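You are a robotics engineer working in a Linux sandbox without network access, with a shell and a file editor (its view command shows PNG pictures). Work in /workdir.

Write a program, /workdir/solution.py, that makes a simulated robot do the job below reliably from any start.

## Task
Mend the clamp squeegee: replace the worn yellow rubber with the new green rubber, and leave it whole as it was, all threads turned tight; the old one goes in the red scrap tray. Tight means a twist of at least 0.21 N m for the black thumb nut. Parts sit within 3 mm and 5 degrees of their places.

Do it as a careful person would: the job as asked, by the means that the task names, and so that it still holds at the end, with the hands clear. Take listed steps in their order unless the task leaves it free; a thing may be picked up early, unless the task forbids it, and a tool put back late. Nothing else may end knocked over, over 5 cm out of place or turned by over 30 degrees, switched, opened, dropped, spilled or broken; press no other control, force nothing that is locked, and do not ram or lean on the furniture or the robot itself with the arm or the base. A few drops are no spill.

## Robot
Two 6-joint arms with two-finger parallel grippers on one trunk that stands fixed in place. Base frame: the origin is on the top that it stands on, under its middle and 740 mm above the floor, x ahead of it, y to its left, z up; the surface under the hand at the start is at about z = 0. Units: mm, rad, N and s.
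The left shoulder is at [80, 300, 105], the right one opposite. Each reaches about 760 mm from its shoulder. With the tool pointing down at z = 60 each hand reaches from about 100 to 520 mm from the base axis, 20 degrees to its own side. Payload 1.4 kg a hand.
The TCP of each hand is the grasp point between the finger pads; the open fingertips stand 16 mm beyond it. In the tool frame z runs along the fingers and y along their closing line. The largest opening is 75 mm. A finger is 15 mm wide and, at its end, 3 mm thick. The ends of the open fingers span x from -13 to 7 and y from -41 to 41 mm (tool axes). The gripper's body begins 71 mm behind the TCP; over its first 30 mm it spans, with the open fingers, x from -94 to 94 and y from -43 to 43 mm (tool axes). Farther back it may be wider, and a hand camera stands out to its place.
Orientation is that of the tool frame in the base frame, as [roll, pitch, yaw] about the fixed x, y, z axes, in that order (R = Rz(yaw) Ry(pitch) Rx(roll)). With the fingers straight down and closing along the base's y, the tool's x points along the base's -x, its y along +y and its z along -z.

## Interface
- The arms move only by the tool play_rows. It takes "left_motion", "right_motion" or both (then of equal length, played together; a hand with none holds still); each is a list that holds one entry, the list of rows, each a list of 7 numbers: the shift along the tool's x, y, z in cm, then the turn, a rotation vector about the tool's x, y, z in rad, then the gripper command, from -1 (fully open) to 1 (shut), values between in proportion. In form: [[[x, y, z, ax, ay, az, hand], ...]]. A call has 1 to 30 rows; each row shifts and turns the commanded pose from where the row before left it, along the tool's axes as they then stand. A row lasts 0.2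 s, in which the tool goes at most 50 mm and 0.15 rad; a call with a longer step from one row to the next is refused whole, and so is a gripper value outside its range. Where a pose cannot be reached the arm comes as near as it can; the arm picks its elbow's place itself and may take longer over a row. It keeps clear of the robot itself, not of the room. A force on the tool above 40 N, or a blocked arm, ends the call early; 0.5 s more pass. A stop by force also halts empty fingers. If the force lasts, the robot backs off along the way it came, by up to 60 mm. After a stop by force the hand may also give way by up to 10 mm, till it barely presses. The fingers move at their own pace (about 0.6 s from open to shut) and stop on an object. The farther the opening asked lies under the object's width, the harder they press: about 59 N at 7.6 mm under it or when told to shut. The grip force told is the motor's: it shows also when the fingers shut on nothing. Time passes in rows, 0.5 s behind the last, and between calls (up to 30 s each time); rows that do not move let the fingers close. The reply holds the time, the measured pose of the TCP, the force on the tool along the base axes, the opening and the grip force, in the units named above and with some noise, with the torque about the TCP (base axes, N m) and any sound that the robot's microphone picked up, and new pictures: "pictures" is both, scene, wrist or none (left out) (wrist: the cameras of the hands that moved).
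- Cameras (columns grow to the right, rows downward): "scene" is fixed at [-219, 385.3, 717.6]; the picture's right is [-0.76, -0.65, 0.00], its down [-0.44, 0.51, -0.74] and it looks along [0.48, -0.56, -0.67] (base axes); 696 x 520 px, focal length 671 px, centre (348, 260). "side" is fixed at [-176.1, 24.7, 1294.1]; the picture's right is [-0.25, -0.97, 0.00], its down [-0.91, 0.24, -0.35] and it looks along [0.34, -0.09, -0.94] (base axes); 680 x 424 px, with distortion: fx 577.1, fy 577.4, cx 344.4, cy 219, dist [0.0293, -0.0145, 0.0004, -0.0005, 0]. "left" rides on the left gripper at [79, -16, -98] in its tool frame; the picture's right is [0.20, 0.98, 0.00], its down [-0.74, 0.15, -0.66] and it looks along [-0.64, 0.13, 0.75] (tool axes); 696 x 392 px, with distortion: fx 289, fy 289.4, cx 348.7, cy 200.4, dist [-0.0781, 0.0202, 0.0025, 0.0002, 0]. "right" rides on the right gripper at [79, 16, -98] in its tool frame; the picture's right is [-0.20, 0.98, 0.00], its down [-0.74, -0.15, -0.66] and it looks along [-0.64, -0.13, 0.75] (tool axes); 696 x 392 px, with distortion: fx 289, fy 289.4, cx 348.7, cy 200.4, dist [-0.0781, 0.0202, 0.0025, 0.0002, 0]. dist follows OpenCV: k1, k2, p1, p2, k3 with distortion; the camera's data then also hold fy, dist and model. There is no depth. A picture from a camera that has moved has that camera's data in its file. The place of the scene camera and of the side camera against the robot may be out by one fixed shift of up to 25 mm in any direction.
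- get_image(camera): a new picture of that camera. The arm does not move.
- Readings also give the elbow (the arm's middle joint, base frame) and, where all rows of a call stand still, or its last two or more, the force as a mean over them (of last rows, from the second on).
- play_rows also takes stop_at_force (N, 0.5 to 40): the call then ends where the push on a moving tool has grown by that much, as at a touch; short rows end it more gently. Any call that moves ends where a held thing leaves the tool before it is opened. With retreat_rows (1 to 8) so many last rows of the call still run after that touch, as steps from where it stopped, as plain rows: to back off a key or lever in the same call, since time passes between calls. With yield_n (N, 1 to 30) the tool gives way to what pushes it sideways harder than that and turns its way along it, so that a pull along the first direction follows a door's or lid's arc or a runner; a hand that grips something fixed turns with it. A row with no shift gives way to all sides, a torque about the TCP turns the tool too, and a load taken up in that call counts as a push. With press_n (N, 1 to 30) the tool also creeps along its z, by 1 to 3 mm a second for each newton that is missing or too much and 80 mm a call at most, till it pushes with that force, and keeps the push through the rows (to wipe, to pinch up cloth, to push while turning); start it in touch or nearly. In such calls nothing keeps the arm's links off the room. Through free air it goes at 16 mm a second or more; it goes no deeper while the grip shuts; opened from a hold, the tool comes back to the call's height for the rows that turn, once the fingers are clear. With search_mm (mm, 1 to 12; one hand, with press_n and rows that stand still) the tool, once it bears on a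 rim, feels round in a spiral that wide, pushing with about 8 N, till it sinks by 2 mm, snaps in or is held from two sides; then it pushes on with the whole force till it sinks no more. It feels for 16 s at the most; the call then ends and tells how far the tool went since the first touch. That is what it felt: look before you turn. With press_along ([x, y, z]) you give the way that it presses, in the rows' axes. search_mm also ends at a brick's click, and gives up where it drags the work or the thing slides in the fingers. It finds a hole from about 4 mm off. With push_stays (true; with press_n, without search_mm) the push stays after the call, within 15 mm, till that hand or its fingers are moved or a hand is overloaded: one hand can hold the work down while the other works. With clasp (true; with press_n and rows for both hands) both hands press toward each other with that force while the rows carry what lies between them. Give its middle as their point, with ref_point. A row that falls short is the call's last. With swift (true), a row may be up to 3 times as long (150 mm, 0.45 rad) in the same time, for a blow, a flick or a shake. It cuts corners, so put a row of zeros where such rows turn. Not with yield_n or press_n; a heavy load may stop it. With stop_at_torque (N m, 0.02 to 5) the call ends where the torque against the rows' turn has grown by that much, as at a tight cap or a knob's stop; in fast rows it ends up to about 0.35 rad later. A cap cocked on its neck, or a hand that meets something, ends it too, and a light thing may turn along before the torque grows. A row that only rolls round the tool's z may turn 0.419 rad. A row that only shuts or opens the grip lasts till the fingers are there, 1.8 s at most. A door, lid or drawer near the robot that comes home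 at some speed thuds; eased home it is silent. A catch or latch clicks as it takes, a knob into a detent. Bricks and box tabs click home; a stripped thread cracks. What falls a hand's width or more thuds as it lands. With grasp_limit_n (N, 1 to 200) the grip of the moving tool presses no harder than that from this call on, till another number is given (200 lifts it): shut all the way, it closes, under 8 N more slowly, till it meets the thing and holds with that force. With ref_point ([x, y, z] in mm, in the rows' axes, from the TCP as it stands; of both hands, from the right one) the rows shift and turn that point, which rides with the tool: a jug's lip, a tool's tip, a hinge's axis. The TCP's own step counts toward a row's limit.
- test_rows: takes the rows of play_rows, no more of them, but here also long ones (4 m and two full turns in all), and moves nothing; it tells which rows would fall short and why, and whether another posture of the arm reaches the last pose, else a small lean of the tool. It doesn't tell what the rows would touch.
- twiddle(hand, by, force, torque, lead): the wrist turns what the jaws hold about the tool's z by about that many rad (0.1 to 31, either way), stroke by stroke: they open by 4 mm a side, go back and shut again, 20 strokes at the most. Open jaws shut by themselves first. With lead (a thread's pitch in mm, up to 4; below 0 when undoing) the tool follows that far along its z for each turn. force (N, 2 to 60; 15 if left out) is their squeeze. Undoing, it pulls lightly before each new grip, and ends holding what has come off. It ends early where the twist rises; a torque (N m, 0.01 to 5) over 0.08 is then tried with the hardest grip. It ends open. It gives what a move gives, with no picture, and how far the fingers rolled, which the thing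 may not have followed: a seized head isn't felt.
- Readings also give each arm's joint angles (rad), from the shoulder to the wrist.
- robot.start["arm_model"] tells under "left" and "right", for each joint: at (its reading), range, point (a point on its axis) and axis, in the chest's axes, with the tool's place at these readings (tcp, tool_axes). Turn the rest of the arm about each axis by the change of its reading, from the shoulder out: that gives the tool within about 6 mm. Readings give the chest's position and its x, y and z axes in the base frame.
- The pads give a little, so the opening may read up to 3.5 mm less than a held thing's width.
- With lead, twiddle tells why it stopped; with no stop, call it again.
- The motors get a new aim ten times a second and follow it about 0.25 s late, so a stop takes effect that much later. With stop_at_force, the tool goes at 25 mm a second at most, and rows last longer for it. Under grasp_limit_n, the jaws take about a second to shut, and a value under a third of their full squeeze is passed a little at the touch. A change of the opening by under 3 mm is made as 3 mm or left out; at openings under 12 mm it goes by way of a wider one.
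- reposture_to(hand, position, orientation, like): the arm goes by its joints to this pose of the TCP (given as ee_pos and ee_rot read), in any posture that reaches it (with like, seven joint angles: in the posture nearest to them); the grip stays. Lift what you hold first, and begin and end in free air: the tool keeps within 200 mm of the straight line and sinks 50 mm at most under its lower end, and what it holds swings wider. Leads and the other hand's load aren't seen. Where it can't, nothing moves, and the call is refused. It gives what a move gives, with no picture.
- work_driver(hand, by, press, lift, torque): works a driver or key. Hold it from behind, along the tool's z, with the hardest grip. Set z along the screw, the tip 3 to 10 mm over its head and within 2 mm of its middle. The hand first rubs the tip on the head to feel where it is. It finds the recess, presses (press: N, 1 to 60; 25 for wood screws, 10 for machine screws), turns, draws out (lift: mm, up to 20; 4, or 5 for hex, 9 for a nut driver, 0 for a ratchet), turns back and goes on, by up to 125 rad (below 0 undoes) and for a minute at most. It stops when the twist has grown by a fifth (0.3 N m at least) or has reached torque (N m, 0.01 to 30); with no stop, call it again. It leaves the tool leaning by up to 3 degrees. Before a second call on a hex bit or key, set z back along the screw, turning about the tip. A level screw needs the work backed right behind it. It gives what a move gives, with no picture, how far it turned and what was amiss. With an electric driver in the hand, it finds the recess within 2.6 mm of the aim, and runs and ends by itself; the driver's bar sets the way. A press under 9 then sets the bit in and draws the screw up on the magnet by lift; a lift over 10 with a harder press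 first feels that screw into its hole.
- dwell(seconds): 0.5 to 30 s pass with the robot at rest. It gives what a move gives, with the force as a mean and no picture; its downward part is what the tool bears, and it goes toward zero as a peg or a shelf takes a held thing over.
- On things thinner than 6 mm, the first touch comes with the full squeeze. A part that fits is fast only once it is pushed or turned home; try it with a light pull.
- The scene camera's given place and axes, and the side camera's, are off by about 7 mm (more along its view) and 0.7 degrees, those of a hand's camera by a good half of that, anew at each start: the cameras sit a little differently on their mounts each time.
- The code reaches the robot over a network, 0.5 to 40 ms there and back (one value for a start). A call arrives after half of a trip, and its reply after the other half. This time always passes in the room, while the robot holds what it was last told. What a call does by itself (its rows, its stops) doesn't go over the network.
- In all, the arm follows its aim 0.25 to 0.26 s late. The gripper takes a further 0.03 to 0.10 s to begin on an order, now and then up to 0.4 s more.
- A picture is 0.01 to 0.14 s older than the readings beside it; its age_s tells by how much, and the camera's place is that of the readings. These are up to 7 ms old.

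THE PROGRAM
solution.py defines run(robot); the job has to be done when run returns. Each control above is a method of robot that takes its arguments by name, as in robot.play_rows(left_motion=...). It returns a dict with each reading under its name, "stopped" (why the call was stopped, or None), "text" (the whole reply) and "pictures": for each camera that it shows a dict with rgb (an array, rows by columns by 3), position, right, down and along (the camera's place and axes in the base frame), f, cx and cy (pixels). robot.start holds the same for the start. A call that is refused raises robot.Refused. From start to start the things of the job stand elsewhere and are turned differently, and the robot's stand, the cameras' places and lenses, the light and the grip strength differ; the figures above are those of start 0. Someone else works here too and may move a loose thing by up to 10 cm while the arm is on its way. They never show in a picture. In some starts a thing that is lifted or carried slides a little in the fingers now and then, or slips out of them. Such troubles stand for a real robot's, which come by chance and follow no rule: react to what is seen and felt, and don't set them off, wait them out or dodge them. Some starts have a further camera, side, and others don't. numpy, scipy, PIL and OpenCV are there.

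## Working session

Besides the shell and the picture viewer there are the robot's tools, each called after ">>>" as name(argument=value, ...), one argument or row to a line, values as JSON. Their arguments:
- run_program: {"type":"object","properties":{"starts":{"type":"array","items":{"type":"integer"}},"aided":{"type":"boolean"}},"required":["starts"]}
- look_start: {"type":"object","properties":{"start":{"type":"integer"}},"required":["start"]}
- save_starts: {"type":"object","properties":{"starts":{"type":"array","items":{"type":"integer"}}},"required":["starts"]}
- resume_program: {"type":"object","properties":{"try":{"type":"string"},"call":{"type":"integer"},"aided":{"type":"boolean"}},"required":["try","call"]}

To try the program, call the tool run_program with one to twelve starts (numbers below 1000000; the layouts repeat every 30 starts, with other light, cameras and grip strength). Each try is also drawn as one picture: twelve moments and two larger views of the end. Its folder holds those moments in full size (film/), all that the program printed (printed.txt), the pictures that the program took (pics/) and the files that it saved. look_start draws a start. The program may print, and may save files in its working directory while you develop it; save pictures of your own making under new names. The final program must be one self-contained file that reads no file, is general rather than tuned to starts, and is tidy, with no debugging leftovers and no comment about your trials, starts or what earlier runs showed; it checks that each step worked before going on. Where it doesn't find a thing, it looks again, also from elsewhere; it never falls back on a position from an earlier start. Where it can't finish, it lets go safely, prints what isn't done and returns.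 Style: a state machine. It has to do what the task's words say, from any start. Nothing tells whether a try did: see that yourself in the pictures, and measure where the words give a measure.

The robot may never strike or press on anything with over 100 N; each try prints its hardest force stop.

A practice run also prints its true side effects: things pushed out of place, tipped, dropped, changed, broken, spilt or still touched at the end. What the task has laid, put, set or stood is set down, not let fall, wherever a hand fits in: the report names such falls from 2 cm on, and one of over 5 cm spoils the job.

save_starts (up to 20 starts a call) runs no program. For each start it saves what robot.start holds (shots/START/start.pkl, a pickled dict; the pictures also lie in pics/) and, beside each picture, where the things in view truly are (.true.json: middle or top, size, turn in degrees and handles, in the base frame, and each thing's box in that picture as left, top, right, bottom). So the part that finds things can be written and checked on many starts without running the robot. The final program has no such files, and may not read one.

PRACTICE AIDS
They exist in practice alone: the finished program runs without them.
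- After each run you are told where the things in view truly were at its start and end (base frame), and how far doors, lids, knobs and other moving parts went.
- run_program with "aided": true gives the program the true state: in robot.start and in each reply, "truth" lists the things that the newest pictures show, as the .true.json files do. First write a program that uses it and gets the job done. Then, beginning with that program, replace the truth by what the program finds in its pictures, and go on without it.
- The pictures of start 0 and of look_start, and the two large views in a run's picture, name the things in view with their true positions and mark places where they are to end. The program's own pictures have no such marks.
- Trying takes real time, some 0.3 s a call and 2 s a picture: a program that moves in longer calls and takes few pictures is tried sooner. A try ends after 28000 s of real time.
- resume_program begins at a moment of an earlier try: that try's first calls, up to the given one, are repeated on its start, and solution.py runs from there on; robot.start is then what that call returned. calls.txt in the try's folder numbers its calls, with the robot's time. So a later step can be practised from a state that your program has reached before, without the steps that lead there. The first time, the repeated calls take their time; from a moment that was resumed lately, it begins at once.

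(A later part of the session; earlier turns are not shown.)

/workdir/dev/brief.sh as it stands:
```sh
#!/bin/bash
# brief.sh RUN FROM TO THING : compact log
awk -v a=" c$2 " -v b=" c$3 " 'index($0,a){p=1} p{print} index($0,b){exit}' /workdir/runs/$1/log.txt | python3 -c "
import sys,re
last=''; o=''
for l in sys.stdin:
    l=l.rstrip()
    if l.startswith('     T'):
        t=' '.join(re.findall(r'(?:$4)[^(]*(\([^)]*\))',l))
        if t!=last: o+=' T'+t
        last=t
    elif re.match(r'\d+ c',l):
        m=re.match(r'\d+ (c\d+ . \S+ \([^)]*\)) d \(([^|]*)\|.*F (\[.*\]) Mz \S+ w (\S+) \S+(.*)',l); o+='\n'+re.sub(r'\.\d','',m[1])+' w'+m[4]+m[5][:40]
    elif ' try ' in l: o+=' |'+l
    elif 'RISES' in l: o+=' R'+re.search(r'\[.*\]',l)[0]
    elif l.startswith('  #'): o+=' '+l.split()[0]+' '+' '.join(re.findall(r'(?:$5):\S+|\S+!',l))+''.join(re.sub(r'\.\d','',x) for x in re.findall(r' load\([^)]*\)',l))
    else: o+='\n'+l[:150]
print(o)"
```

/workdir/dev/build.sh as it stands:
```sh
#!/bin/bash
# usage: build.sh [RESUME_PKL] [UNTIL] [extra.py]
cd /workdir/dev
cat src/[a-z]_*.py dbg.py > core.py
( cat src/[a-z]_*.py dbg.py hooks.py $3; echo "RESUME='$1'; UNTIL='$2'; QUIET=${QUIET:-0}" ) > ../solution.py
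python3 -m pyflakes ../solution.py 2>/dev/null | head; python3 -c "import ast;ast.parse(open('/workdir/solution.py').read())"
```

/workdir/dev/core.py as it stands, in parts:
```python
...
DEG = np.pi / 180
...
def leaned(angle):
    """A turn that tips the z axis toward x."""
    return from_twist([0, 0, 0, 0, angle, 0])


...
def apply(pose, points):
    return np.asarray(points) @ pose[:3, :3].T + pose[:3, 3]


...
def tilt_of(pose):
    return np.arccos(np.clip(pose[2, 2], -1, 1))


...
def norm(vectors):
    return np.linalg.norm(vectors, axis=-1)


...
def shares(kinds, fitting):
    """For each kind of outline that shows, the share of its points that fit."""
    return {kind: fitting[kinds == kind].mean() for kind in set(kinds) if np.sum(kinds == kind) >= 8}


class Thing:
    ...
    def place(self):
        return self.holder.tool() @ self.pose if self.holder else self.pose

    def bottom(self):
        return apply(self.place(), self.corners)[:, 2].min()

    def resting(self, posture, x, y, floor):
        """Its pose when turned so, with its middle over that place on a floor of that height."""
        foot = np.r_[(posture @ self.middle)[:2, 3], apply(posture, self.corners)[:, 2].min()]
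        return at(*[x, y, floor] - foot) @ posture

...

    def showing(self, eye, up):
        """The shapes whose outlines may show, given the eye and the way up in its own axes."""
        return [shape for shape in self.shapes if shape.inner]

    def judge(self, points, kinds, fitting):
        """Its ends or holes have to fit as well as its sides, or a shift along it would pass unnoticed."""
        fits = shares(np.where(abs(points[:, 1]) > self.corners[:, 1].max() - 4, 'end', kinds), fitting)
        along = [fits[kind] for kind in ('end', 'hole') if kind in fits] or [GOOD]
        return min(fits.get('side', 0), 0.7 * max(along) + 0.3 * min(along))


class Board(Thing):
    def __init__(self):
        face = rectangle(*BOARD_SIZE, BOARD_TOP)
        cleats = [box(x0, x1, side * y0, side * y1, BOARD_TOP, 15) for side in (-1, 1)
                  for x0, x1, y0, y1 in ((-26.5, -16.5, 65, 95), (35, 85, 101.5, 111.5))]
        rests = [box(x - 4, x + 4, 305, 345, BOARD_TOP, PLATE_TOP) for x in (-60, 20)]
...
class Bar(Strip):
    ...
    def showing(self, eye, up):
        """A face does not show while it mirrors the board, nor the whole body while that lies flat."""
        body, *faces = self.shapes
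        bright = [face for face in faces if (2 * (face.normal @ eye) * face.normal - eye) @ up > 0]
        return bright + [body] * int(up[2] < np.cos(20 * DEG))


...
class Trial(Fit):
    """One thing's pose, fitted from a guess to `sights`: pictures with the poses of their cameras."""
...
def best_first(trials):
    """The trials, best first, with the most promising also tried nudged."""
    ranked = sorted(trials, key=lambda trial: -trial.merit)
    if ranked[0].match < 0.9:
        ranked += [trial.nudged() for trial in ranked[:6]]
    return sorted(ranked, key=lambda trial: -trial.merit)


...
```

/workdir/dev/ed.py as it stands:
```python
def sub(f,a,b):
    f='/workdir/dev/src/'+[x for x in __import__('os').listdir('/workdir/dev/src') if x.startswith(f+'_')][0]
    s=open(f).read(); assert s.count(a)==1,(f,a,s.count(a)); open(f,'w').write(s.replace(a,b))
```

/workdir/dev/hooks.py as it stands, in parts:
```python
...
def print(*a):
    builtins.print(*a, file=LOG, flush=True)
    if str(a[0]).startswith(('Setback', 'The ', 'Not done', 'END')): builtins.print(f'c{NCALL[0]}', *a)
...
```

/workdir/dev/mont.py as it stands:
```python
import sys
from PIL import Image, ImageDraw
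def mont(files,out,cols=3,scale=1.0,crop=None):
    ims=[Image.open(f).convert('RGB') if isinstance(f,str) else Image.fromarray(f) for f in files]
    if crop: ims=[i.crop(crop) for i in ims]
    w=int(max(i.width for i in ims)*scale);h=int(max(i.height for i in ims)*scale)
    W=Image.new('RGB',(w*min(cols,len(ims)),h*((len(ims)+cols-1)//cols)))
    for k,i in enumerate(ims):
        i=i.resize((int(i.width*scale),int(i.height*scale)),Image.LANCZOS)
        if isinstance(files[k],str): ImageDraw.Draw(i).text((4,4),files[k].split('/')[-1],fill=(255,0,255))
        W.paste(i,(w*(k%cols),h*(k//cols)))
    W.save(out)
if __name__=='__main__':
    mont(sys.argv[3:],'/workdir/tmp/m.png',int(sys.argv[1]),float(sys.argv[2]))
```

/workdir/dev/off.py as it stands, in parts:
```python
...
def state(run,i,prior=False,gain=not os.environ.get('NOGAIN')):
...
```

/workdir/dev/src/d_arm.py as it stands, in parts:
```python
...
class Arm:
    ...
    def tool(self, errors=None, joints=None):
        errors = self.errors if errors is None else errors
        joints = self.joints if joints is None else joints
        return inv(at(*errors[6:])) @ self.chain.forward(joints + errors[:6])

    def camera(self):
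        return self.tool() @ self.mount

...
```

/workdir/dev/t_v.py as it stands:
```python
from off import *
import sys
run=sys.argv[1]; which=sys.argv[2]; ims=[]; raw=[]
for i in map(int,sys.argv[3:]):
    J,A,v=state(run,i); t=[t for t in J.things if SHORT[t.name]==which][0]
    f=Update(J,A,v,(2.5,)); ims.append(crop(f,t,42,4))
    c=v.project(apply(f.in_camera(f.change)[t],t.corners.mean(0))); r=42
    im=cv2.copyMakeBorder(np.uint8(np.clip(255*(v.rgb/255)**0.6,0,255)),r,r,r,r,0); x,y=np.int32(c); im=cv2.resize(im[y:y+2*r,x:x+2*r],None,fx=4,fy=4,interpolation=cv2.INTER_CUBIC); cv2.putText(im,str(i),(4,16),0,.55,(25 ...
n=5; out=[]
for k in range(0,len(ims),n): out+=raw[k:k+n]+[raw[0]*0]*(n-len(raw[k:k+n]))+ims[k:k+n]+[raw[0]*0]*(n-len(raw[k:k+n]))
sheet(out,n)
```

```bash
cd /workdir/dev && ./brief.sh 028_start99 268 368 blac n0 | cut -c1-330
```

```text
c268 r thread_strip/align (0 -6 67 | 0 -0 89) w27.5 #130 n0:0.96 load(-0 -0 50 | -0 0 0) T(-83 95 17 y64 t0) (-71 -35 17 y-7 t180)
c269 r fit_strip/thread_strip (0 -5 55 | -0 -0 90) w27.5 #131 n0:1.00 load(-0 -0 39 | 0 -0 0)
c270 r fit_strip (-0 -5 43 | -0 -0 90) w27.5 #132 n0:1.00 load(-0 -0 26 | -0 -0 0)
c271 r fit_strip/release (0 -5 42 | -0 -0 90) w43.5
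c272 r release/travel (2 -5 83 | -0 0 90) w43.5 #133 n0:0.83
===== START_RIGHT_NUT call 272
c273 r pick/travel (-68 -22 80 | -1 30 84) w43.5 #134 n0:0.48
c274 r pick/align (-68 -22 51 | -0 32 83) w43.5 #135 n0:0.54
c275 r pick/align (-68 -28 38 | -0 30 84) w43.5
Setback (start the right nut): the right nut is hemmed in
===== RECOVER call 275
c276 r empty_hand/open_and_rise (-69 -31 75 | -0 31 84) w43.5
===== START_RIGHT_NUT call 276
c277 r find/travel (-69 -36 125 | 0 -0 30) w74.5 #136 n0:0.79
c278 r pick/travel (-72 -22 78 | 0 32 99) w42.6 #137 n0:0.67
c279 r pick/align (-71 -22 47 | -0 31 99) w42.6 #138 n0:0.35
Setback (start the right nut): the right nut is not where it was
===== RECOVER call 279
c280 r empty_hand/open_and_rise (-71 -22 79 | 0 32 99) w42.6
===== START_RIGHT_NUT call 280
c281 r find/travel (-69 -35 126 | 0 -0 31) w74.5 #139 n0:0.88
c282 r pick/travel (-76 -22 79 | -0 31 113) w42.6 #140 n0:0.61
c283 r pick/align (-76 -24 48 | -0 32 113) w42.6 #141 n0:0.54
c284 r pick/align (-70 -33 29 | 0 32 113) w42.6 #142 n0:0.42
c285 r fetch/pick (-70 -33 29 | -0 32 114) w26.7 #143 n0:0.38 load(-70 -35 25 | upside 180) T(-83 95 17 y64 t0) (-70 -35 17 y-7 t180)
c286 r carry/lift (-69 -33 36 | -0 31 113) w26.7 #144 n0:0.35 load(-69 -35 33 | upside 179) T(-83 95 17 y64 t0) (-70 -35 24 y-7 t180) |  #145 try n0:0.61 [0.61] m1.08 (-68.5 -36.3 34.5 | upside 163)
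c287 r park/carry (-68 -33 77 | -0 28 111) w26.7
c288 r park/carry (-68 -35 79 | -0 24 109) w40.9
c289 r park/carry (-68 -35 79 | -0 23 110) w3.5
The DROP n0 3 18 (-68.8 -35.3 79.1 | -0.4 23.9 110.0) ['blac(-83 95 17 y64 t0)', 'blac(-69 -33 17 y-8 t180)']
Setback (start the right nut): the right arm the held thing left the tool
===== RECOVER call 289
c290 r empty_hand/open_and_rise (-68 -35 79 | -0 23 110) w39.7
c291 r empty_hand/open_and_rise (-68 -34 80 | -0 23 110) w39.7
===== START_RIGHT_NUT call 291
c292 r find/travel (-68 -39 125 | 0 -0 30) w74.5 #146 n0:0.32! T(-83 95 17 y64 t0) (-69 -33 17 y-8 t180) |  try lead n0:1.00 [1.] m4.62 (-69.2 -33.6 25.3 | upside 180)
c293 r find/travel (-70 -32 124 | 0 -0 71) w74.5 #147 n0:0.00! |  try lead n0:0.90 [1.   0.79] m3.81 (-69.4 -33.7 25.7 | upside 180) |  #148 try n0:0.90 [1.   0.79] m3.81 (-69.4 -33.7 25.7 | upside 180)
c294 r pick/travel (-76 -22 78 | 0 32 117) w42.6 #149 n0:0.54
c295 r pick/align (-75 -22 50 | -0 32 118) w42.6 #150 n0:0.58
c296 r pick/align (-70 -31 30 | -0 32 116) w42.6 #151 n0:0.29
c297 r fetch/pick (-70 -31 30 | -0 31 116) w26.7 #152 n0:0.46 load(-69 -33 25 | upside 179)
c298 r carry/lift (-69 -30 38 | -0 31 116) w26.7 #153 n0:0.46 load(-69 -32 33 | upside 179) T(-83 95 17 y64 t0) (-69 -32 25 y-8 t180)
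c299 r park/carry (-70 -61 74 | -0 -47 84) w26.7 #154 n0:0.00 load(-72 -54 72 | 86 -51 -155) T(-83 95 17 y64 t0) (-71 -46 71 y-80 t101)
c300 r park/set_down (-71 -59 33 | 0 -47 83) w26.7
c301 r park/set_down (-72 -58 28 | 1 -48 83) w26.7 #155 n0:0.00 load(-72 -54 25 | 84 -53 -155) T(-83 95 17 y64 t0) (-70 -47 24 y-83 t100)
c302 r set_down/release (-70 -58 27 | 0 -48 83) w42.6
c303 r release/travel (-70 -58 79 | 0 -0 84) w42.6 #156 n0:0.38 T(-83 95 17 y64 t0) (-62 -50 23 y263 t90)
c304 r find/travel (-71 -53 124 | 0 0 27) w74.8 #157 n0:0.44 |  try lead n0:0.81 [0.81] m1.99 (-58.1 -39.9 22.7 | 0.0 90.0 -101.2)
c305 r find/travel (-58 -41 124 | -0 0 69) w74.8 #158 n0:0.37 |  try lead n0:0.85 [0.9 0.8] m2.36 (-58.6 -39.4 22.7 | 0.0 90.0 -100.8) |  #159 try n0:0.85 [0.9 0.8] m2.36 (-58.6 -39.4 22.7 | 0.0 90.0 -100.8)
c306 r pick/travel (-63 -63 80 | 0 32 -100) w42.6 #160 n0:0.20
Setback (start the right nut): the right nut is not where it was
===== RECOVER call 306
c307 r empty_hand/open_and_rise (-63 -60 81 | 0 32 -100) w42.6
===== START_RIGHT_NUT call 307
c308 r find/travel (-58 -39 124 | -0 -0 29) w74.8 #161 n0:0.20 |  try lead n0:0.91 [0.91] m2.72 (-61.5 -58.3 23.0 | -0.0 90.0 82.6)
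c309 r find/travel (-61 -57 125 | -0 -0 65) w74.8 #162 n0:0.86
c310 r pick/travel (-63 -64 80 | 0 31 -100) w42.6 #163 n0:0.07 |  #164 try n0:0.63 [0.63] m0.98 (-59.3 -42.2 22.8 | 0.0 89.9 -100.6)
c311 r pick/align (-64 -65 56 | -0 32 -100) w42.6 #165 n0:0.75
c312 r pick/align (-61 -53 38 | -0 32 -100) w42.6 #166 n0:0.57
c313 r fetch/pick (-61 -53 37 | -0 32 -100) w26.1 #167 n0:0.57 load(-59 -41 22 | -0 89 -100) T(-83 95 17 y64 t0) (-62 -50 23 y262 t90)
c314 r carry/lift (-61 -54 47 | 0 32 -100) w26.1 #168 n0:0.57 load(-59 -41 31 | 0 89 -99) T(-83 95 17 y64 t0) (-62 -50 32 y262 t90)
c316 r park/carry (-70 -59 69 | 0 -47 83) w26.1 #169 n0:0.49 load(-70 -47 53 | 0 10 83) T(-83 95 17 y64 t0) (-70 -46 61 y98 t169)
c317 r park/set_down (-72 -58 31 | 0 -47 83) w26.1
c318 r park/set_down (-72 -58 25 | 0 -47 83) w26.1 #170 n0:0.35 load(-70 -45 10 | -0 10 84) T(-83 95 17 y64 t0) (-70 -45 19 y98 t170) |  #171 try n0:0.71 [0.71] m1.15 (-71.5 -48.8 7.3 | -0.0 9.9 84.0)
c319 r set_down/release (-69 -57 24 | -0 -47 83) w42.0
c320 r release/travel (-70 -58 80 | -0 -0 84) w42.0 #172 n0:0.74 T(-83 95 17 y64 t0) (-70 -47 17 y98 t180)
c321 r pick/travel (-73 -50 80 | -0 0 23) w42.0 #173 n0:0.77
c322 r pick/align (-74 -48 49 | 0 0 23) w42.0 #174 n0:0.64 |  #175 try n0:0.75 [0.75] m1.81 (-71.0 -47.5 9.0 | -0.0 -0.0 83.9)
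c323 r pick/align (-74 -48 29 | 0 0 23) w42.0 #176 n0:0.59
c324 r pick_to_fit/pick (-74 -48 29 | -0 -0 23) w26.1 #177 n0:0.51 load(-70 -46 9 | -0 0 83)
c325 r carry/lift (-74 -48 37 | 0 -0 23) w26.1 #178 n0:0.55 load(-70 -46 17 | -0 -0 83) T(-83 95 17 y64 t0) (-70 -46 26 y98 t180)
c326 r start_nut/carry (-3 -62 74 | 0 0 20) w26.1 #179 n0:0.57 load(0 -59 54 | -0 -0 81) T(-83 95 17 y64 t0) (-0 -59 63 y95 t180) |  #180 try n0:0.71 [0.71] m1.09 (-1.1 -59.7 57.1 | -2.1 -0.7 81.2)
c327 r start_nut (1 -60 69 | 0 2 115) w26.1
c328 r start_nut/align (0 -61 67 | 0 2 115) w26.1 #181 n0:0.52 load(-1 -61 50 | 0 0 175) T(-83 95 17 y64 t0) (-2 -59 55 y190 t177)
c329 r start_nut/align (1 -61 66 | 1 1 114) w26.1 #182 n0:0.52 load(0 -60 49 | 0 0 175) T(-83 95 17 y64 t0) (-1 -58 54 y190 t178) |  #183 try n0:0.67 [0.67] m1.73 (3.0 -66.6 51.8 | 16.7 10.0 175.8)
c330 r start_nut/align (1 -60 66 | 1 -17 115) w26.1 #184 n0:0.67 load(1 -61 51 | -0 -0 175) T(-83 95 17 y64 t0) (-2 -54 57 y189 t163)
c331 r start_nut/align (1 -60 67 | 0 -16 115) w26.1 #185 n0:0.58 load(1 -61 51 | -0 -0 176)
c332 r start_nut/align (1 -60 67 | 0 -16 115) w26.1 #186 n0:0.65 load(0 -60 51 | -0 0 175) T(-83 95 17 y64 t0) (-2 -54 57 y189 t164)
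c333 r start_nut (2 -60 66 | -0 -16 114) w26.1
c334 r start_nut/turn_nut (-7 -61 66 | -0 -16 -73) w26.1 #187 n0:0.71 load(-7 -60 51 | -0 0 -12) T(-83 95 17 y64 t0) (-7 -68 56 y1 t165)
c335 r start_nut/comes_off (-2 -59 77 | 0 -15 -74) w26.1
c336 r start_nut/comes_off (-2 -58 80 | 0 -15 -74) w26.1
Setback (start the right nut): the right nut is askew in the fingers
===== RECOVER call 336
c338 r park/carry (-70 -45 68 | 0 -15 84) w26.1 #188 n0:0.61 load(-71 -46 51 | -0 0 144) T(-83 95 17 y64 t0) (-70 -39 57 y158 t165)
c339 r park/set_down (-70 -45 30 | 0 -14 83) w26.1
c340 r park/set_down (-70 -44 30 | 0 -14 83) w26.1 #189 n0:0.67 load(-71 -44 14 | -0 0 144) T(-83 95 17 y64 t0) (-70 -38 20 y158 t165)
c341 r park/set_down (-70 -44 29 | 0 -15 83) w26.1 #190 n0:0.58 load(-70 -43 14 | -0 0 144) T(-83 95 17 y64 t0) (-70 -37 20 y158 t167)
c342 r empty_hand/open_and_rise (-70 -43 30 | 0 -15 82) w26.1
c343 r empty_hand/open_and_rise (-68 -42 30 | 0 -15 82) w42.0
c344 r empty_hand/open_and_rise (-68 -41 78 | 0 -15 82) w42.0
===== START_RIGHT_NUT call 344
c345 r find/travel (-71 -43 124 | -0 -0 29) w75.1 #191 n0:0.86 T(-83 95 17 y64 t0) (-69 -35 17 y158 t180)
c346 r pick/travel (-74 -39 80 | -0 -0 29) w42.9 #192 n0:0.75
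c347 r pick/align (-75 -38 56 | -0 -0 30) w42.9 #193 n0:0.71
c348 r pick/align (-74 -37 34 | 0 0 29) w42.9 #194 n0:0.69
c349 r pick/align (-77 -39 34 | -0 -0 30) w42.9 #195 n0:0.67
c350 r pick_to_fit/pick (-76 -39 34 | 0 0 29) w25.5 #196 n0:0.67 load(-73 -36 14 | -0 0 143) T(-83 95 17 y64 t0) (-70 -35 17 y157 t180)
c351 r start_nut/carry (-3 -62 73 | 0 0 20) w25.5 #197 n0:0.72 load(0 -58 55 | -0 -0 134) T(-83 95 17 y64 t0) (5 -57 57 y148 t179)
c352 r start_nut (3 -63 71 | 0 0 114) w25.5
c353 r start_nut/align (3 -64 71 | 0 0 115) w25.8 #198 n0:0.53 load(0 -62 52 | 0 -0 -131) T(-83 95 17 y64 t0) (-1 -57 54 y242 t179) |  #199 try n0:0.75 [0.75] m2.10 (0.4 -61.6 45.7 | 11.0 -6.8 -131.2)
c354 r start_nut/align (2 -70 71 | -0 -12 115) w25.8 #200 n0:0.52 load(-1 -61 48 | -0 -0 -131) T(-83 95 17 y64 t0) (-3 -59 57 y243 t168)
c355 r start_nut/align (3 -70 72 | -0 -11 114) w25.8 #201 n0:0.58 load(-0 -61 49 | -0 -0 -131) T(-83 95 17 y64 t0) (-2 -58 58 y243 t169)
c356 r start_nut (4 -69 69 | -1 -11 115) w25.8
c357 r start_nut/turn_nut (-7 -53 69 | -2 -11 -73) w25.8 #202 n0:0.75 load(-5 -61 46 | 1 0 40) T(-83 95 17 y64 t0) (-6 -63 55 y54 t169)
c358 r start_nut/comes_off (-2 -49 79 | -0 -11 -74) w25.8
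c359 r start_nut/comes_off (-2 -49 82 | -0 -11 -74) w25.8
c361 r start_nut (5 -72 75 | -1 -12 114) w25.8
c362 r start_nut/align (4 -71 73 | -1 -11 114) w25.8 #203 n0:0.70 load(0 -64 49 | 0 -0 -131) T(-83 95 17 y64 t0) (-0 -61 58 y242 t169)
c363 r start_nut/align (3 -72 73 | -1 -11 115) w25.8 #204 n0:0.70 load(-0 -62 50 | 0 -0 -131) T(-83 95 17 y64 t0) (-2 -60 59 y243 t169)
c364 r start_nut (3 -72 68 | -1 -12 114) w25.8
c365 r start_nut/turn_nut (-7 -52 69 | -1 -11 -74) w25.8 #205 n0:0.75 load(-5 -60 46 | 1 0 39) T(-83 95 17 y64 t0) (-6 -62 55 y54 t169)
c366 r start_nut/comes_off (-3 -49 79 | -1 -11 -74) w25.8
c367 r start_nut/comes_off (-3 -49 82 | -1 -11 -74) w25.8
Setback (start the right nut): the right nut is askew in the fingers
===== RECOVER call 367
c369 r park/carry (-99 -85 54 | -0 -12 91) w25.8 #206 n0:0.62 load(-100 -78 30 | -0 -0 -155) T(-83 95 17 y64 t0) (-100 -75 39 y219 t169)
c370 r park/set_down (-100 -84 37 | 0 -11 92) w25.8
c371 r park/set_down (-100 -84 33 | 0 -11 92) w25.8 #207 n0:0.54 load(-100 -74 10 | 0 -1 -154) T(-83 95 17 y64 t0) (-100 -72 19 y220 t171)
c372 r set_down/release (-100 -84 29 | 0 -12 92) w41.8
c373 r release/travel (-99 -84 80 | 0 0 91) w41.8 #208 n0:0.33 T(-83 95 17 y64 t0) (-100 -71 17 y219 t180)
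c374 r find/travel (-99 -76 125 | -0 0 26) w74.8 #209 n0:0.83
===== START_RIGHT_NUT call 374
c375 r pick/travel (-103 -73 80 | -0 -0 23) w42.6 #210 n0:0.82
c376 r pick/align (-103 -71 50 | 0 -0 23) w42.6 #211 n0:0.60 |  #212 try n0:0.71 [0.71] m1.54 (-100.9 -71.0 9.0 | 0.0 0.0 -154.1)
c377 r pick/align (-104 -72 28 | 0 0 23) w42.6 #213 n0:0.52
c378 r pick/align (-103 -72 28 | 0 0 23) w42.6 #214 n0:0.49
c379 r pick_to_fit/pick (-102 -73 28 | -0 0 23) w26.1 #215 n0:0.43 load(-99 -71 9 | -0 0 -153) |  #216 try n0:0.70 [0.7] m1.33 (-103.1 -73.4 9.6 | 1.2 -12.0 -153.9)
c380 r carry/lift (-102 -72 38 | -0 -0 23) w26.1 #217 n0:0.65 load(-102 -73 19 | 1 -11 -153) T(-83 95 17 y64 t0) (-99 -71 26 y219 t180)
c381 r start_nut/carry (-2 -62 73 | 2 -11 20) w26.1 #218 n0:0.61 load(-0 -59 54 | 0 -0 -156) T(-83 95 17 y64 t0) (1 -58 63 y216 t168)
Setback (start the right nut): the right nut is askew in the fingers
===== RECOVER call 381
c382 r park/carry (-70 -48 50 | 0 -12 83) w26.1 #219 n0:0.62 load(-70 -47 31 | 2 -0 -93) T(-83 95 17 y64 t0) (-70 -44 39 y-82 t168)
c383 r park/set_down (-71 -47 33 | 0 -11 84) w26.1
c384 r park/set_down (-70 -47 29 | 0 -11 84) w26.1 #220 n0:0.58 load(-70 -44 11 | 2 -0 -93) T(-83 95 17 y64 t0) (-70 -41 19 y-81 t168)
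c385 r set_down/release (-70 -47 26 | 0 -11 84) w42.0
c386 r release/travel (-69 -48 79 | -0 0 84) w42.0 #221 n0:0.57 T(-83 95 17 y64 t0) (-70 -40 17 y-81 t180)
c387 r find/travel (-69 -42 124 | -0 0 30) w75.1 #222 n0:0.79
===== START_RIGHT_NUT call 387
c388 r pick/travel (-72 -42 79 | 0 -0 36) w42.9 #223 n0:0.77
c389 r pick/align (-72 -42 50 | 0 -0 36) w42.9 #224 n0:0.63
c390 r pick/align (-72 -42 29 | -0 -0 36) w42.9 #225 n0:0.53
c391 r pick_to_fit/pick (-72 -42 29 | -0 -0 36) w26.7 #226 n0:0.42 load(-69 -40 9 | -0 0 -93)
c392 r carry/lift (-71 -42 37 | -0 -0 36) w26.7 #227 n0:0.25 load(-69 -40 16 | -0 0 -92) T(-83 95 17 y64 t0) (-70 -40 25 y-81 t180) |  #228 try n0:0.67 [0.67] m1.10 (-75.0 -44.1 20.1 | -14.7 -14.3 -93.2)
c393 r start_nut/carry (-3 -63 71 | 1 -20 20) w26.7 #229 n0:0.65 load(-1 -61 54 | 0 0 -108) T(-83 95 17 y64 t0) (2 -59 62 y262 t160)
Setback (start the right nut): the right nut is askew in the fingers
===== RECOVER call 393
c394 r park/carry (-69 -48 72 | -0 -20 84) w26.7 #230 n0:0.33 load(-68 -47 55 | 1 -1 -46) T(-83 95 17 y64 t0) (-68 -42 62 y-35 t160)
c395 r park/set_down (-70 -47 32 | 0 -20 84) w26.7
c396 r park/set_down (-69 -47 30 | 0 -20 84) w26.7 #231 n0:0.62 load(-70 -46 13 | 1 -0 -45) T(-83 95 17 y64 t0) (-70 -40 21 y-35 t160)
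c397 r park/set_down (-69 -46 29 | 0 -20 84) w26.7 #232 n0:0.62 load(-69 -45 13 | 1 -0 -45) T(-83 95 17 y64 t0) (-69 -39 20 y-34 t165)
c398 r empty_hand/open_and_rise (-69 -46 30 | 0 -20 83) w26.7
c399 r empty_hand/open_and_rise (-68 -46 30 | -0 -20 83) w42.9
c400 r empty_hand/open_and_rise (-67 -45 80 | -0 -20 84) w42.9
===== START_RIGHT_NUT call 400
c401 r find/travel (-70 -45 125 | 0 0 29) w74.8 #233 n0:0.74 T(-83 95 17 y64 t0) (-68 -36 17 y-35 t180)
c402 r pick/travel (-72 -40 79 | 0 -0 24) w42.9 #234 n0:0.83
c403 r pick/align (-74 -38 54 | 0 0 23) w42.9 #235 n0:0.77
c404 r pick/align (-72 -38 33 | -0 -0 23) w42.9 #236 n0:0.65
c405 r pick/align (-73 -39 33 | -0 -0 24) w42.9 #237 n0:0.69
c406 r pick_to_fit/pick (-74 -38 33 | 0 -0 24) w26.7 #238 n0:0.71 load(-71 -36 13 | 1 -0 -46) T(-83 95 17 y64 t0) (-69 -35 17 y-34 t180)
c407 r start_nut/carry (-1 -63 74 | 0 1 20) w26.7 #239 n0:0.73 load(0 -59 55 | 0 0 -50) T(-83 95 17 y64 t0) (4 -58 59 y-38 t178)
c408 r start_nut (2 -63 71 | 0 1 115) w26.7
c409 r start_nut/align (2 -63 70 | 0 1 114) w26.7 #240 n0:0.61 load(-0 -64 50 | -0 0 44) T(-83 95 17 y64 t0) (-1 -59 54 y56 t176)
c410 r start_nut/align (3 -62 69 | 0 1 115) w26.4 #241 n0:0.50 load(2 -61 50 | 0 0 44) T(-83 95 17 y64 t0) (1 -57 54 y63 t173) |  #242 try n0:0.67 [0.67] m1.97 (4.1 -65.8 49.0 | -17.5 7.7 44.9)
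c411 r start_nut/align (2 -64 69 | -1 -17 115) w26.4 #243 n0:0.67 load(1 -61 49 | -0 -0 44) T(-83 95 17 y64 t0) (-1 -55 56 y63 t168)
c412 r start_nut/align (1 -64 69 | -1 -17 115) w26.4 #244 n0:0.62 load(-1 -60 49 | 0 0 45) T(-83 95 17 y64 t0) (-4 -54 56 y64 t167)
c413 r start_nut/align (2 -64 70 | -1 -17 115) w26.4 #245 n0:0.57 load(0 -61 50 | -0 0 45) T(-83 95 17 y64 t0) (-2 -55 57 y64 t168)
c414 r start_nut (2 -65 68 | -1 -17 115) w26.4
c415 r start_nut/turn_nut (-4 -60 68 | -1 -17 -73) w26.4 #246 n0:0.69 load(-3 -62 49 | -0 -0 -143) T(-83 95 17 y64 t0) (-5 -66 55 y235 t170)
c416 r start_nut/comes_off (-2 -57 77 | -1 -17 -73) w26.4
c417 r start_nut/comes_off (-1 -57 81 | -1 -17 -73) w26.4
Setback (start the right nut): the right nut is askew in the fingers
===== GIVE_UP call 417
c419 r park/carry (-100 -80 74 | 0 -17 92) w26.4 #247 n0:0.58 load(-102 -77 54 | 0 1 22) T(-83 95 17 y64 t0) (-102 -71 60 y42 t167)
c420 r park/set_down (-99 -77 34 | 0 -17 91) w26.4
c421 r park/set_down (-100 -76 31 | 0 -18 91) w26.1 #248 n0:0.09 load(-101 -72 11 | 1 1 21) T(-83 95 17 y64 t0) (-101 -67 18 y42 t176)
c422 r park/set_down (-100 -76 31 | 0 -18 91) w26.1 #249 n0:0.00 load(-101 -72 11 | 1 1 21) T(-82 95 17 y64 t0) (-101 -66 17 y42 t178) |  #250 try n0:0.64 [0.64] m0.88 (-101.3 -80.8 12.7 | -26.9 11.1 20.8)
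c423 r empty_hand/open_and_rise (-100 -75 32 | 0 -18 91) w26.1
c424 r empty_hand/open_and_rise (-100 -75 32 | 0 -18 91) w42.0
c425 r empty_hand/open_and_rise (-98 -74 79 | 0 -17 91) w42.0
c426 r give_up/open_and_rise (-98 -73 80 | 0 -18 91) w42.0
c427 r withdraw/travel (48 -190 119 | 0 1 -7) w42.0
c428 l give_up/open_and_rise (91 408 110 | 2 3 -7) w64.4
Not done: start the right nut; start the left nut; tighten the left nut; tighten the right nut; check the mended squeegee
END FAILED {'UNDO_RIGHT_NUT': 2, 'UNDO_LEFT_NUT': 1, 'REMOVE_BAR': 1, 'SCRAP_OLD': 1, 'FIT_NEW': 1, 'START_RIGHT_NUT': 9}
```

```bash
cd /workdir/dev && export OMP_NUM_THREADS=1 OPENBLAS_NUM_THREADS=1; python3 t_v.py 028_start99 n0 134 138 142 162 163 172 173 176 191 209
```

```text
(no output)
```

View /workdir/tmp/m.png

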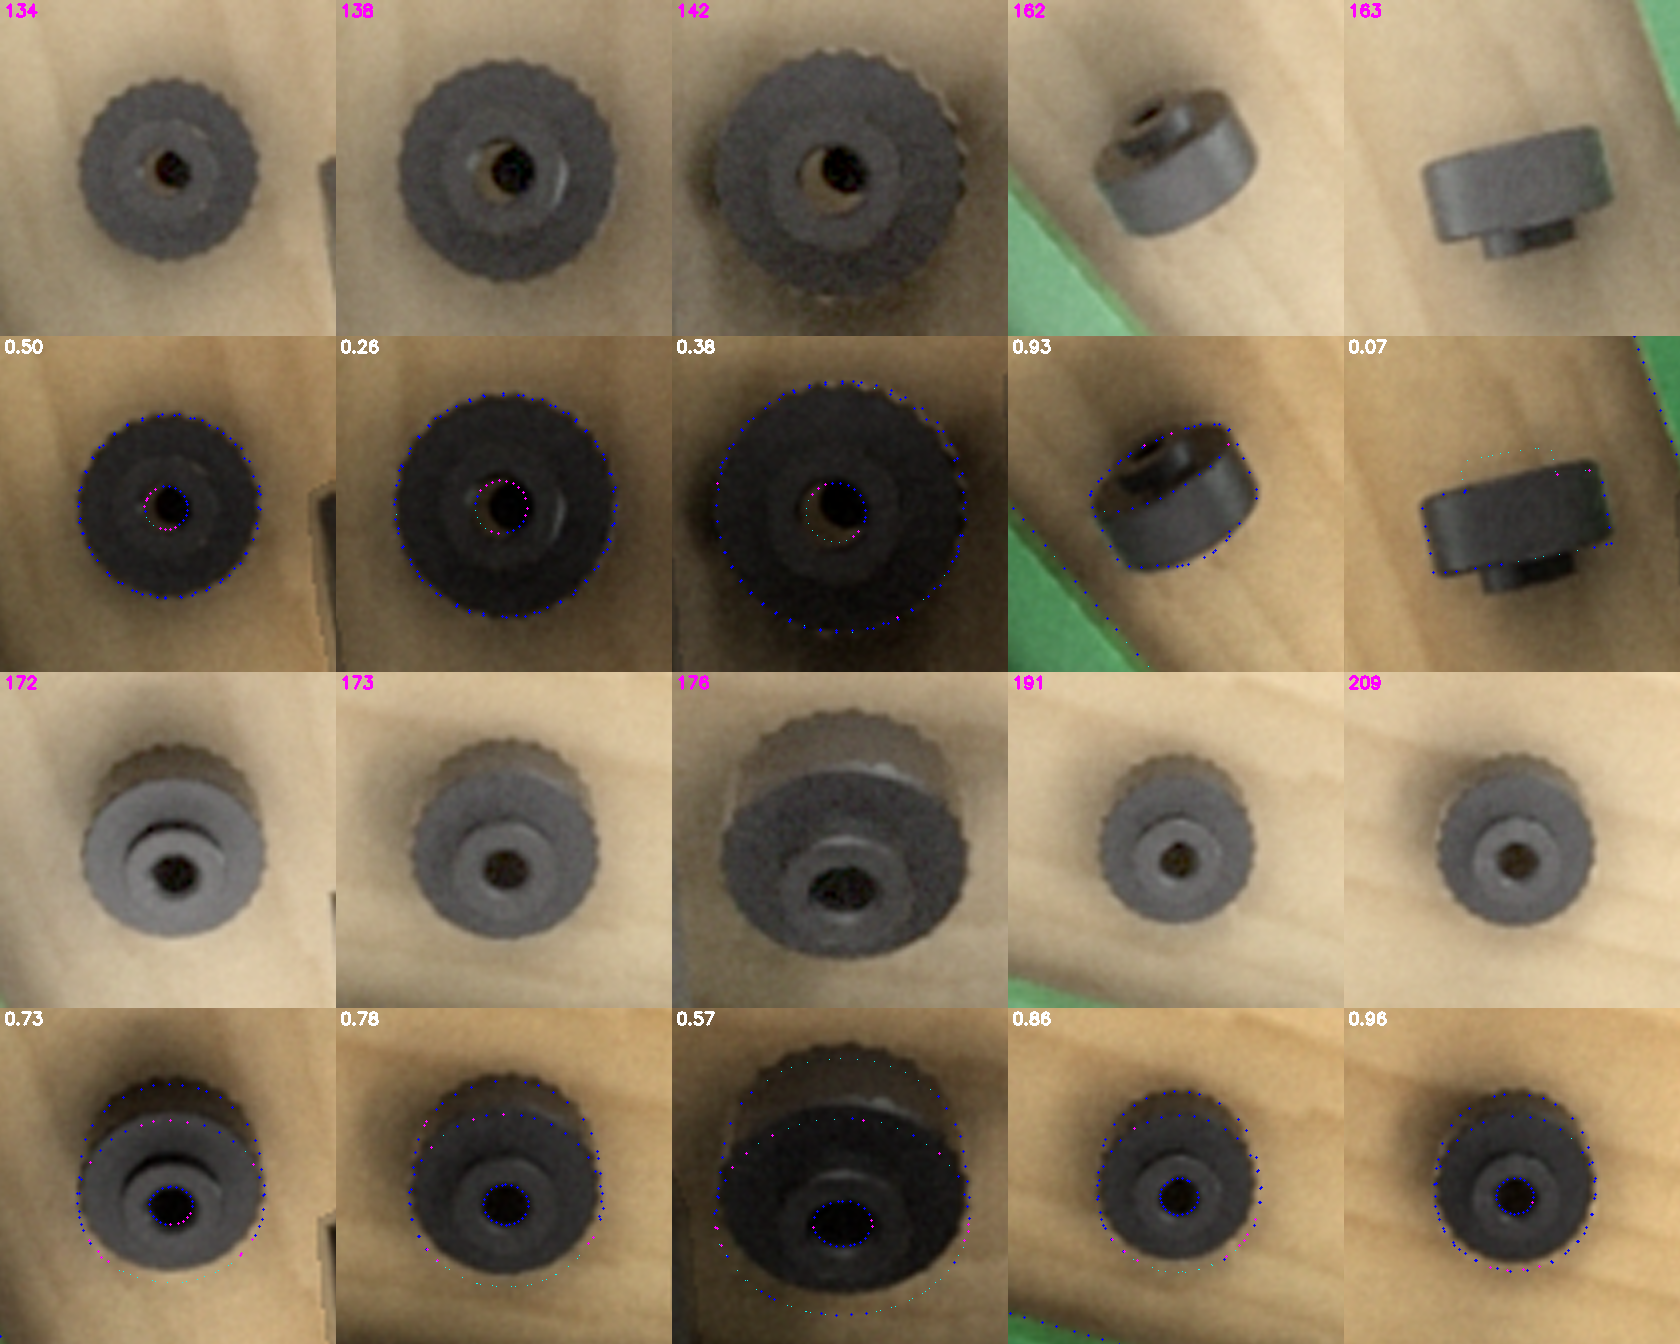

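```bash
cd /workdir/dev && export OMP_NUM_THREADS=1 OPENBLAS_NUM_THREADS=1; cat > e1.py <<'EOF'
from ed import sub
sub('c', '''    def judge(self, points, kinds, fitting):
        """Part of a nut's rim may melt into its shadow, but its hole or its hub always shows."""
        fits = shares(kinds, fitting)
        if 'hole' in fits:
            return min(fits['hole'], fitting.mean() + 0.1)
        return min(fits.get('hub', 0), fitting.mean())
''', '''    def showing(self, eye, up):
        """Its hole is not dark where one looks through it."""
        return [shape for shape in self.shapes if shape.kind != 'hole' or norm(eye[:2]) > 0.22 * abs(eye[2])]

    def judge(self, points, kinds, fitting):
        """Part of a nut's rim may melt into its shadow; its hole or its hub tells it from a shadow."""
        fits = shares(kinds, fitting)
        if 'hole' in fits:
            return min(fits['hole'], fitting.mean() + 0.1)
        return min(fits.get('hub', 0.9 * fitting.mean() ** 3), fitting.mean())

    def flipped(self):
        """Its place if it were the other way up."""
        middle = self.place() @ self.middle
        return self.resting(middle @ leaned(np.pi), *middle[:2, 3], self.bottom())
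''')
EOF
python3 e1.py && ./build.sh
cat > t_flip.py <<'EOF'
# as-believed against flipped, for every recorded look at a loose or held nut
from off import *
import glob,re,sys
from multiprocessing import Pool
cv2.setNumThreads(1)
def one(run):
    L=open(f'/workdir/runs/{run}/log.txt').read().split('\n'); out=[]
    for k,l in enumerate(L):
        m=re.match(r'  #(\d+) \(',l)
        if not m or not L[k+1].startswith('     T'): continue
        i=int(m[1]); rec=pickle.load(open(f'/workdir/runs/{run}/fit/{i:03d}.pkl','rb'))
        T=[[float(x) for x in re.findall(r'-?[\d.]+',x)] for x in re.findall(r'blac\(([^)]*)\)',L[k+1])]
        for name in ('right nut','left nut'):
            P,held,mt=rec['things'][name]
            if norm((P-rec['tool'])[:2,3])>40 or not T: continue
            t=min(T,key=lambda t:norm(apply(P,(0,0,8))-t[:3]))
            if norm(apply(P,(0,0,8))-t[:3])>12 or (abs(t[0])<5 and t[2]<54): continue
            if t[4]<5 and tilt_of(P)<0.2 and i%3: continue
            J,A,v=state(run,i); n=[n for n in J.nuts if n.name==name][0]
            lee=(3,3,5,2) if held else (3,0.3,0.2,3)
            a,b=[best_first([Trial(J,[(v,A.camera())],n,g,lee)])[0] for g in (n.place(),n.flipped())]
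            out.append((run,i,name,held,t[4],tilt_of(P)/DEG,mt,a.match,b.match,a.merit,b.merit,A.tool()[2,3]-P[2,3]))
    return out
runs=[r.split('/')[-1] for r in sorted(glob.glob('/workdir/runs/0[23]*')) if int(r.split('/')[-1][:3])>=23 and os.path.exists(r+'/log.txt')]
R=sum(Pool(2).map(one,runs,1),[]); pickle.dump(R,open('/workdir/tmp/flip.pkl','wb'))
EOF
time python3 t_flip.py
cat > t2.py <<'EOF'
import pickle,numpy as np
np.set_printoptions(precision=2,suppress=True,linewidth=200)
R=pickle.load(open('/workdir/tmp/flip.pkl','rb'))
def cls(r):
    if 60<r[4]<120: return 'rim'
    return ('up' if r[4]<60 else 'down')+(' right' if abs(r[4]-r[5])<50 else ' WRONG')
for c in sorted(set(map(cls,R))):
  for h in (0,1):
    r=[x for x in R if cls(x)==c and x[3]==h]
    if not r: continue
    a=np.array([x[6:] for x in r]); q=a[:,4]/(a[:,3]+1e-3)
    print(c,'held' if h else 'loose',len(r),'match',np.percentile(a[:,1],[0,5,50,95,100]),'flipped',np.percentile(a[:,2],[0,5,50,95,100]),'ratio',np.percentile(q,[0,5,50,95,100]))
    bad=[(x[0][:3]+x[0][9:],x[1],int(x[4]),'%.2f %.2f q%.2f'%(x[7],x[8],y)) for x,y in zip(r,q) if (y<1.3 if 'WRONG' in c else y>0.95)]
    print('     ',len(bad),bad[:14])
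EOF
python3 t2.py
```

```text
down WRONG loose 69 match [0.35 0.49 0.7  0.97 1.  ] flipped [0.3  0.63 0.96 1.   1.  ] ratio [0.3  0.94 2.39 6.83 7.21]
      15 [('02335', 35, 180, '0.85 0.88 q1.10'), ('02335', 36, 180, '0.88 0.87 q0.99'), ('02335', 45, 180, '0.98 1.00 q1.13'), ('02335', 159, 180, '0.97 1.00 q1.20'), ('02339', 178, 180, '0.93 1.00 q1.29'), ('02339', 189, 180, '0.97 1.00 q1.17'), ('02339', 202, 180, '0.93 0.83 q0.70'), ('02339', 203, 180, '0.70 0.61 q0.60'), ('02339', 204, 180, '0.58 0.58 q0.98'), ('02339', 205, 180, '0.62 0.30 q0.30'), ('02339', 207, 180, '0.61 0.61 q0.97'), ('02896', 131, 180, '0.96 0.88 q0.94'), ('02899', 208, 180, '0.70 0.67 q1.25'), ('02899', 209, 180, '1.00 0.96 q0.95')]
down WRONG held 99 match [0.22 0.42 0.58 0.72 0.83] flipped [0.22 0.46 0.7  0.93 1.  ] ratio [ 0.15  0.5   1.46  7.85 11.69]
      46 [('02335', 41, 170, '0.61 0.62 q0.89'), ('02335', 42, 169, '0.61 0.54 q0.69'), ('02335', 156, 168, '0.48 0.43 q0.74'), ('02335', 157, 168, '0.57 0.35 q0.39'), ('02339', 168, 169, '0.61 0.61 q0.95'), ('02339', 169, 168, '0.54 0.48 q0.76'), ('02339', 170, 168, '0.61 0.50 q0.66'), ('02339', 171, 168, '0.57 0.62 q1.15'), ('02339', 172, 168, '0.57 0.57 q0.94'), ('02339', 175, 167, '0.65 0.67 q0.98'), ('02339', 176, 167, '0.71 0.70 q1.04'), ('02339', 186, 168, '0.57 0.57 q0.93'), ('02339', 187, 168, '0.57 0.46 q0.74'), ('02339', 197, 169, '0.58 0.62 q1.26')]
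down right loose 82 match [0.   0.18 0.87 0.92 1.  ] flipped [0.   0.16 0.67 0.9  0.96] ratio [0.   0.22 0.79 1.02 1.22]
      28 [('02332', 130, 180, '0.90 0.90 q1.01'), ('02465', 13, 180, '0.86 0.86 q1.02'), ('02465', 14, 180, '0.63 0.69 q1.22'), ('02465', 15, 180, '0.63 0.66 q1.11'), ('02465', 16, 180, '0.69 0.69 q1.02'), ('02465', 17, 180, '0.61 0.64 q1.12'), ('02465', 18, 180, '0.90 0.90 q1.00'), ('02465', 19, 180, '0.87 0.87 q0.99'), ('028102', 162, 180, '0.90 0.90 q1.01'), ('028102', 163, 180, '0.90 0.90 q1.00'), ('028102', 172, 180, '0.18 0.18 q1.01'), ('028104', 11, 180, '0.90 0.90 q1.01'), ('028104', 144, 180, '0.90 0.90 q1.01'), ('028104', 156, 180, '0.91 0.96 q1.01')]
down right held 30 match [0.18 0.33 0.65 0.88 0.92] flipped [0.16 0.28 0.62 0.77 0.77] ratio [0.16 0.36 0.9  1.34 1.37]
      14 [('02332', 133, 180, '0.66 0.77 q1.37'), ('02332', 134, 180, '0.69 0.77 q1.23'), ('028102', 165, 180, '0.52 0.59 q1.35'), ('028102', 166, 179, '0.67 0.73 q1.20'), ('028102', 175, 180, '0.69 0.77 q1.28'), ('028104', 14, 180, '0.43 0.44 q1.27'), ('028104', 15, 180, '0.57 0.57 q0.99'), ('028104', 146, 180, '0.62 0.66 q1.14'), ('02895', 181, 180, '0.56 0.63 q1.29'), ('02898', 144, 180, '0.58 0.60 q1.09'), ('02898', 145, 180, '0.64 0.68 q1.12'), ('02899', 144, 180, '0.55 0.57 q1.07'), ('02899', 152, 180, '0.49 0.58 q1.33'), ('02899', 153, 180, '0.58 0.60 q1.07')]
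rim loose 97 match [0.   0.33 0.83 1.   1.  ] flipped [0.   0.26 0.5  0.87 1.  ] ratio [ 0.07  0.09  0.41  2.05 10.6 ]
      13 [('02332', 139, 90, '0.43 0.46 q0.99'), ('02332', 152, 90, '0.73 0.87 q1.44'), ('02465', 31, 90, '0.53 0.55 q1.19'), ('028101', 41, 90, '0.39 0.54 q1.38'), ('028104', 19, 90, '0.35 0.44 q1.63'), ('028104', 165, 90, '0.34 0.39 q2.01'), ('028104', 166, 90, '0.41 0.49 q1.52'), ('02899', 160, 90, '0.48 0.90 q5.26'), ('02899', 161, 90, '0.27 0.87 q10.60'), ('02899', 162, 90, '0.90 1.00 q1.25'), ('02899', 163, 90, '0.65 0.91 q2.87'), ('02899', 165, 90, '0.75 0.88 q2.18'), ('02899', 166, 90, '0.43 0.78 q4.98')]
rim held 38 match [0.18 0.28 0.77 0.98 1.  ] flipped [0.1  0.21 0.51 0.9  1.  ] ratio [0.02 0.08 0.7  1.36 4.88]
      11 [('02332', 135, 100, '0.47 0.62 q1.73'), ('02332', 153, 90, '0.50 0.64 q1.30'), ('028102', 176, 100, '0.53 0.53 q1.01'), ('028102', 177, 100, '0.37 0.37 q1.05'), ('028104', 17, 110, '0.62 0.66 q1.11'), ('02896', 144, 90, '0.82 0.79 q0.97'), ('02898', 146, 100, '0.54 0.55 q1.03'), ('02898', 147, 100, '0.33 0.34 q1.07'), ('02899', 154, 101, '0.29 0.29 q0.97'), ('02899', 167, 90, '0.18 0.40 q4.88'), ('02899', 168, 90, '0.57 0.50 q1.29')]
up WRONG loose 5 match [0.47 0.48 0.68 0.72 0.72] flipped [0.5  0.52 0.65 0.74 0.75] ratio [0.89 0.9  1.13 1.44 1.48]
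      4 [('02345', 14, 51, '0.71 0.71 q0.96'), ('02345', 15, 51, '0.72 0.75 q1.13'), ('02345', 17, 51, '0.68 0.65 q0.89'), ('02345', 19, 51, '0.47 0.50 q1.28')]
up right loose 360 match [0. 0. 1. 1. 1.] flipped [0.   0.   0.7  0.93 1.  ] ratio [ 0.    0.09  0.54  1.21 27.66]
      63 [('02319', 147, 0, '1.00 1.00 q0.97'), ('02332', 99, 0, '1.00 1.00 q1.00'), ('02334', 63, 44, '0.10 0.14 q1.06'), ('02334', 220, 41, '0.60 0.63 q1.10'), ('02334', 222, 41, '0.60 0.69 q2.04'), ('02334', 226, 41, '0.60 0.68 q1.37'), ('02334', 227, 41, '0.60 0.59 q0.95'), ('02334', 235, 37, '0.66 0.67 q1.01'), ('02334', 238, 37, '0.69 0.71 q1.16'), ('02334', 239, 37, '0.68 0.70 q1.27'), ('02335', 15, 32, '0.64 0.70 q1.29'), ('02335', 16, 32, '0.64 0.68 q1.14'), ('02335', 17, 32, '0.52 0.54 q1.11'), ('02336', 27, 0, '1.00 1.00 q0.98')]
up right held 326 match [0.   0.39 1.   1.   1.  ] flipped [0.   0.37 0.82 0.94 1.  ] ratio [ 0.    0.1   0.59  1.33 78.69]
      35 [('02332', 156, 24, '0.90 0.89 q0.98'), ('02334', 228, 39, '0.52 0.66 q1.93'), ('02334', 230, 40, '0.51 0.55 q1.24'), ('02334', 240, 37, '0.62 0.64 q1.22'), ('02334', 242, 37, '0.49 0.63 q1.60'), ('02334', 243, 24, '0.32 0.36 q1.31'), ('02334', 244, 13, '0.32 0.42 q1.67'), ('02334', 245, 14, '0.44 0.54 q1.50'), ('02335', 18, 32, '0.47 0.51 q1.15'), ('02335', 21, 5, '0.59 0.59 q1.02'), ('02345', 20, 50, '0.42 0.50 q1.57'), ('02345', 23, 24, '0.38 0.40 q1.11'), ('02345', 24, 22, '0.43 0.47 q1.18'), ('02345', 25, 22, '0.40 0.44 q1.29')]
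real	6m28.587s
user	11m22.644s
sys	0m8.758s
```

```bash
cd /workdir/dev && cat >> t2.py <<'EOF'
print('=====')
from collections import Counter
for m,d,q,cur in ((0.85,0.12,1.5,1),(0.85,0.1,1.5,0.85),(0.8,0.1,1.5,0.85),(0.8,0.1,2,0.85),(0.75,0.1,2,0.85),(0.7,0.1,2,0.85),(0.7,0,2.2,0.85),(0.8,0.1,1.5,0.7)):
    hit=[x for x in R if x[8]>m and x[8]>x[7]+d and x[10]>q*x[9] and x[6]<cur+1e-9]
    print(m,d,q,cur,dict(Counter((cls(x),x[3]) for x in hit)),[(x[0][:3]+x[0][9:],x[1],round(x[7],2),round(x[8],2)) for x in hit if 'right' in cls(x) or (cls(x)=='rim' and x[0]!='028_start99')][:8])
EOF
python3 t2.py | sed -n '/=====/,$p' | sed 's/np.float64//g'
```

```text
=====
0.85 0.12 1.5 1 {('down WRONG', False): 41, ('down WRONG', True): 19, ('rim', False): 4} []
0.85 0.1 1.5 0.85 {('down WRONG', False): 41, ('down WRONG', True): 20, ('rim', False): 4} []
0.8 0.1 1.5 0.85 {('down WRONG', False): 42, ('down WRONG', True): 34, ('up right', True): 1, ('up right', False): 1, ('rim', False): 4} [('02345', 175, (0.4), (0.85)), ('02460', 27, (0.5), (0.83))]
0.8 0.1 2 0.85 {('down WRONG', False): 38, ('down WRONG', True): 27, ('up right', True): 1, ('up right', False): 1, ('rim', False): 4} [('02345', 175, (0.4), (0.85)), ('02460', 27, (0.5), (0.83))]
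0.75 0.1 2 0.85 {('down WRONG', False): 39, ('down WRONG', True): 31, ('up right', True): 1, ('up right', False): 2, ('rim', False): 5} [('02345', 175, (0.4), (0.85)), ('02460', 27, (0.5), (0.83)), ('02460', 28, (0.17), (0.77))]
0.7 0.1 2 0.85 {('down WRONG', False): 39, ('down WRONG', True): 35, ('up right', True): 1, ('up right', False): 4, ('rim', False): 5} [('02345', 175, (0.4), (0.85)), ('02460', 27, (0.5), (0.83)), ('02460', 28, (0.17), (0.77)), ('028105', 120, (0.17), (0.74)), ('02895', 149, (0.37), (0.71))]
0.7 0 2.2 0.85 {('down WRONG', False): 37, ('down WRONG', True): 34, ('up right', True): 1, ('up right', False): 4, ('rim', False): 4} [('02345', 175, (0.4), (0.85)), ('02460', 27, (0.5), (0.83)), ('02460', 28, (0.17), (0.77)), ('028105', 120, (0.17), (0.74)), ('02895', 149, (0.37), (0.71))]
0.8 0.1 1.5 0.7 {('down WRONG', False): 28, ('down WRONG', True): 28, ('up right', False): 1, ('rim', False): 3} [('02460', 27, (0.5), (0.83))]
```

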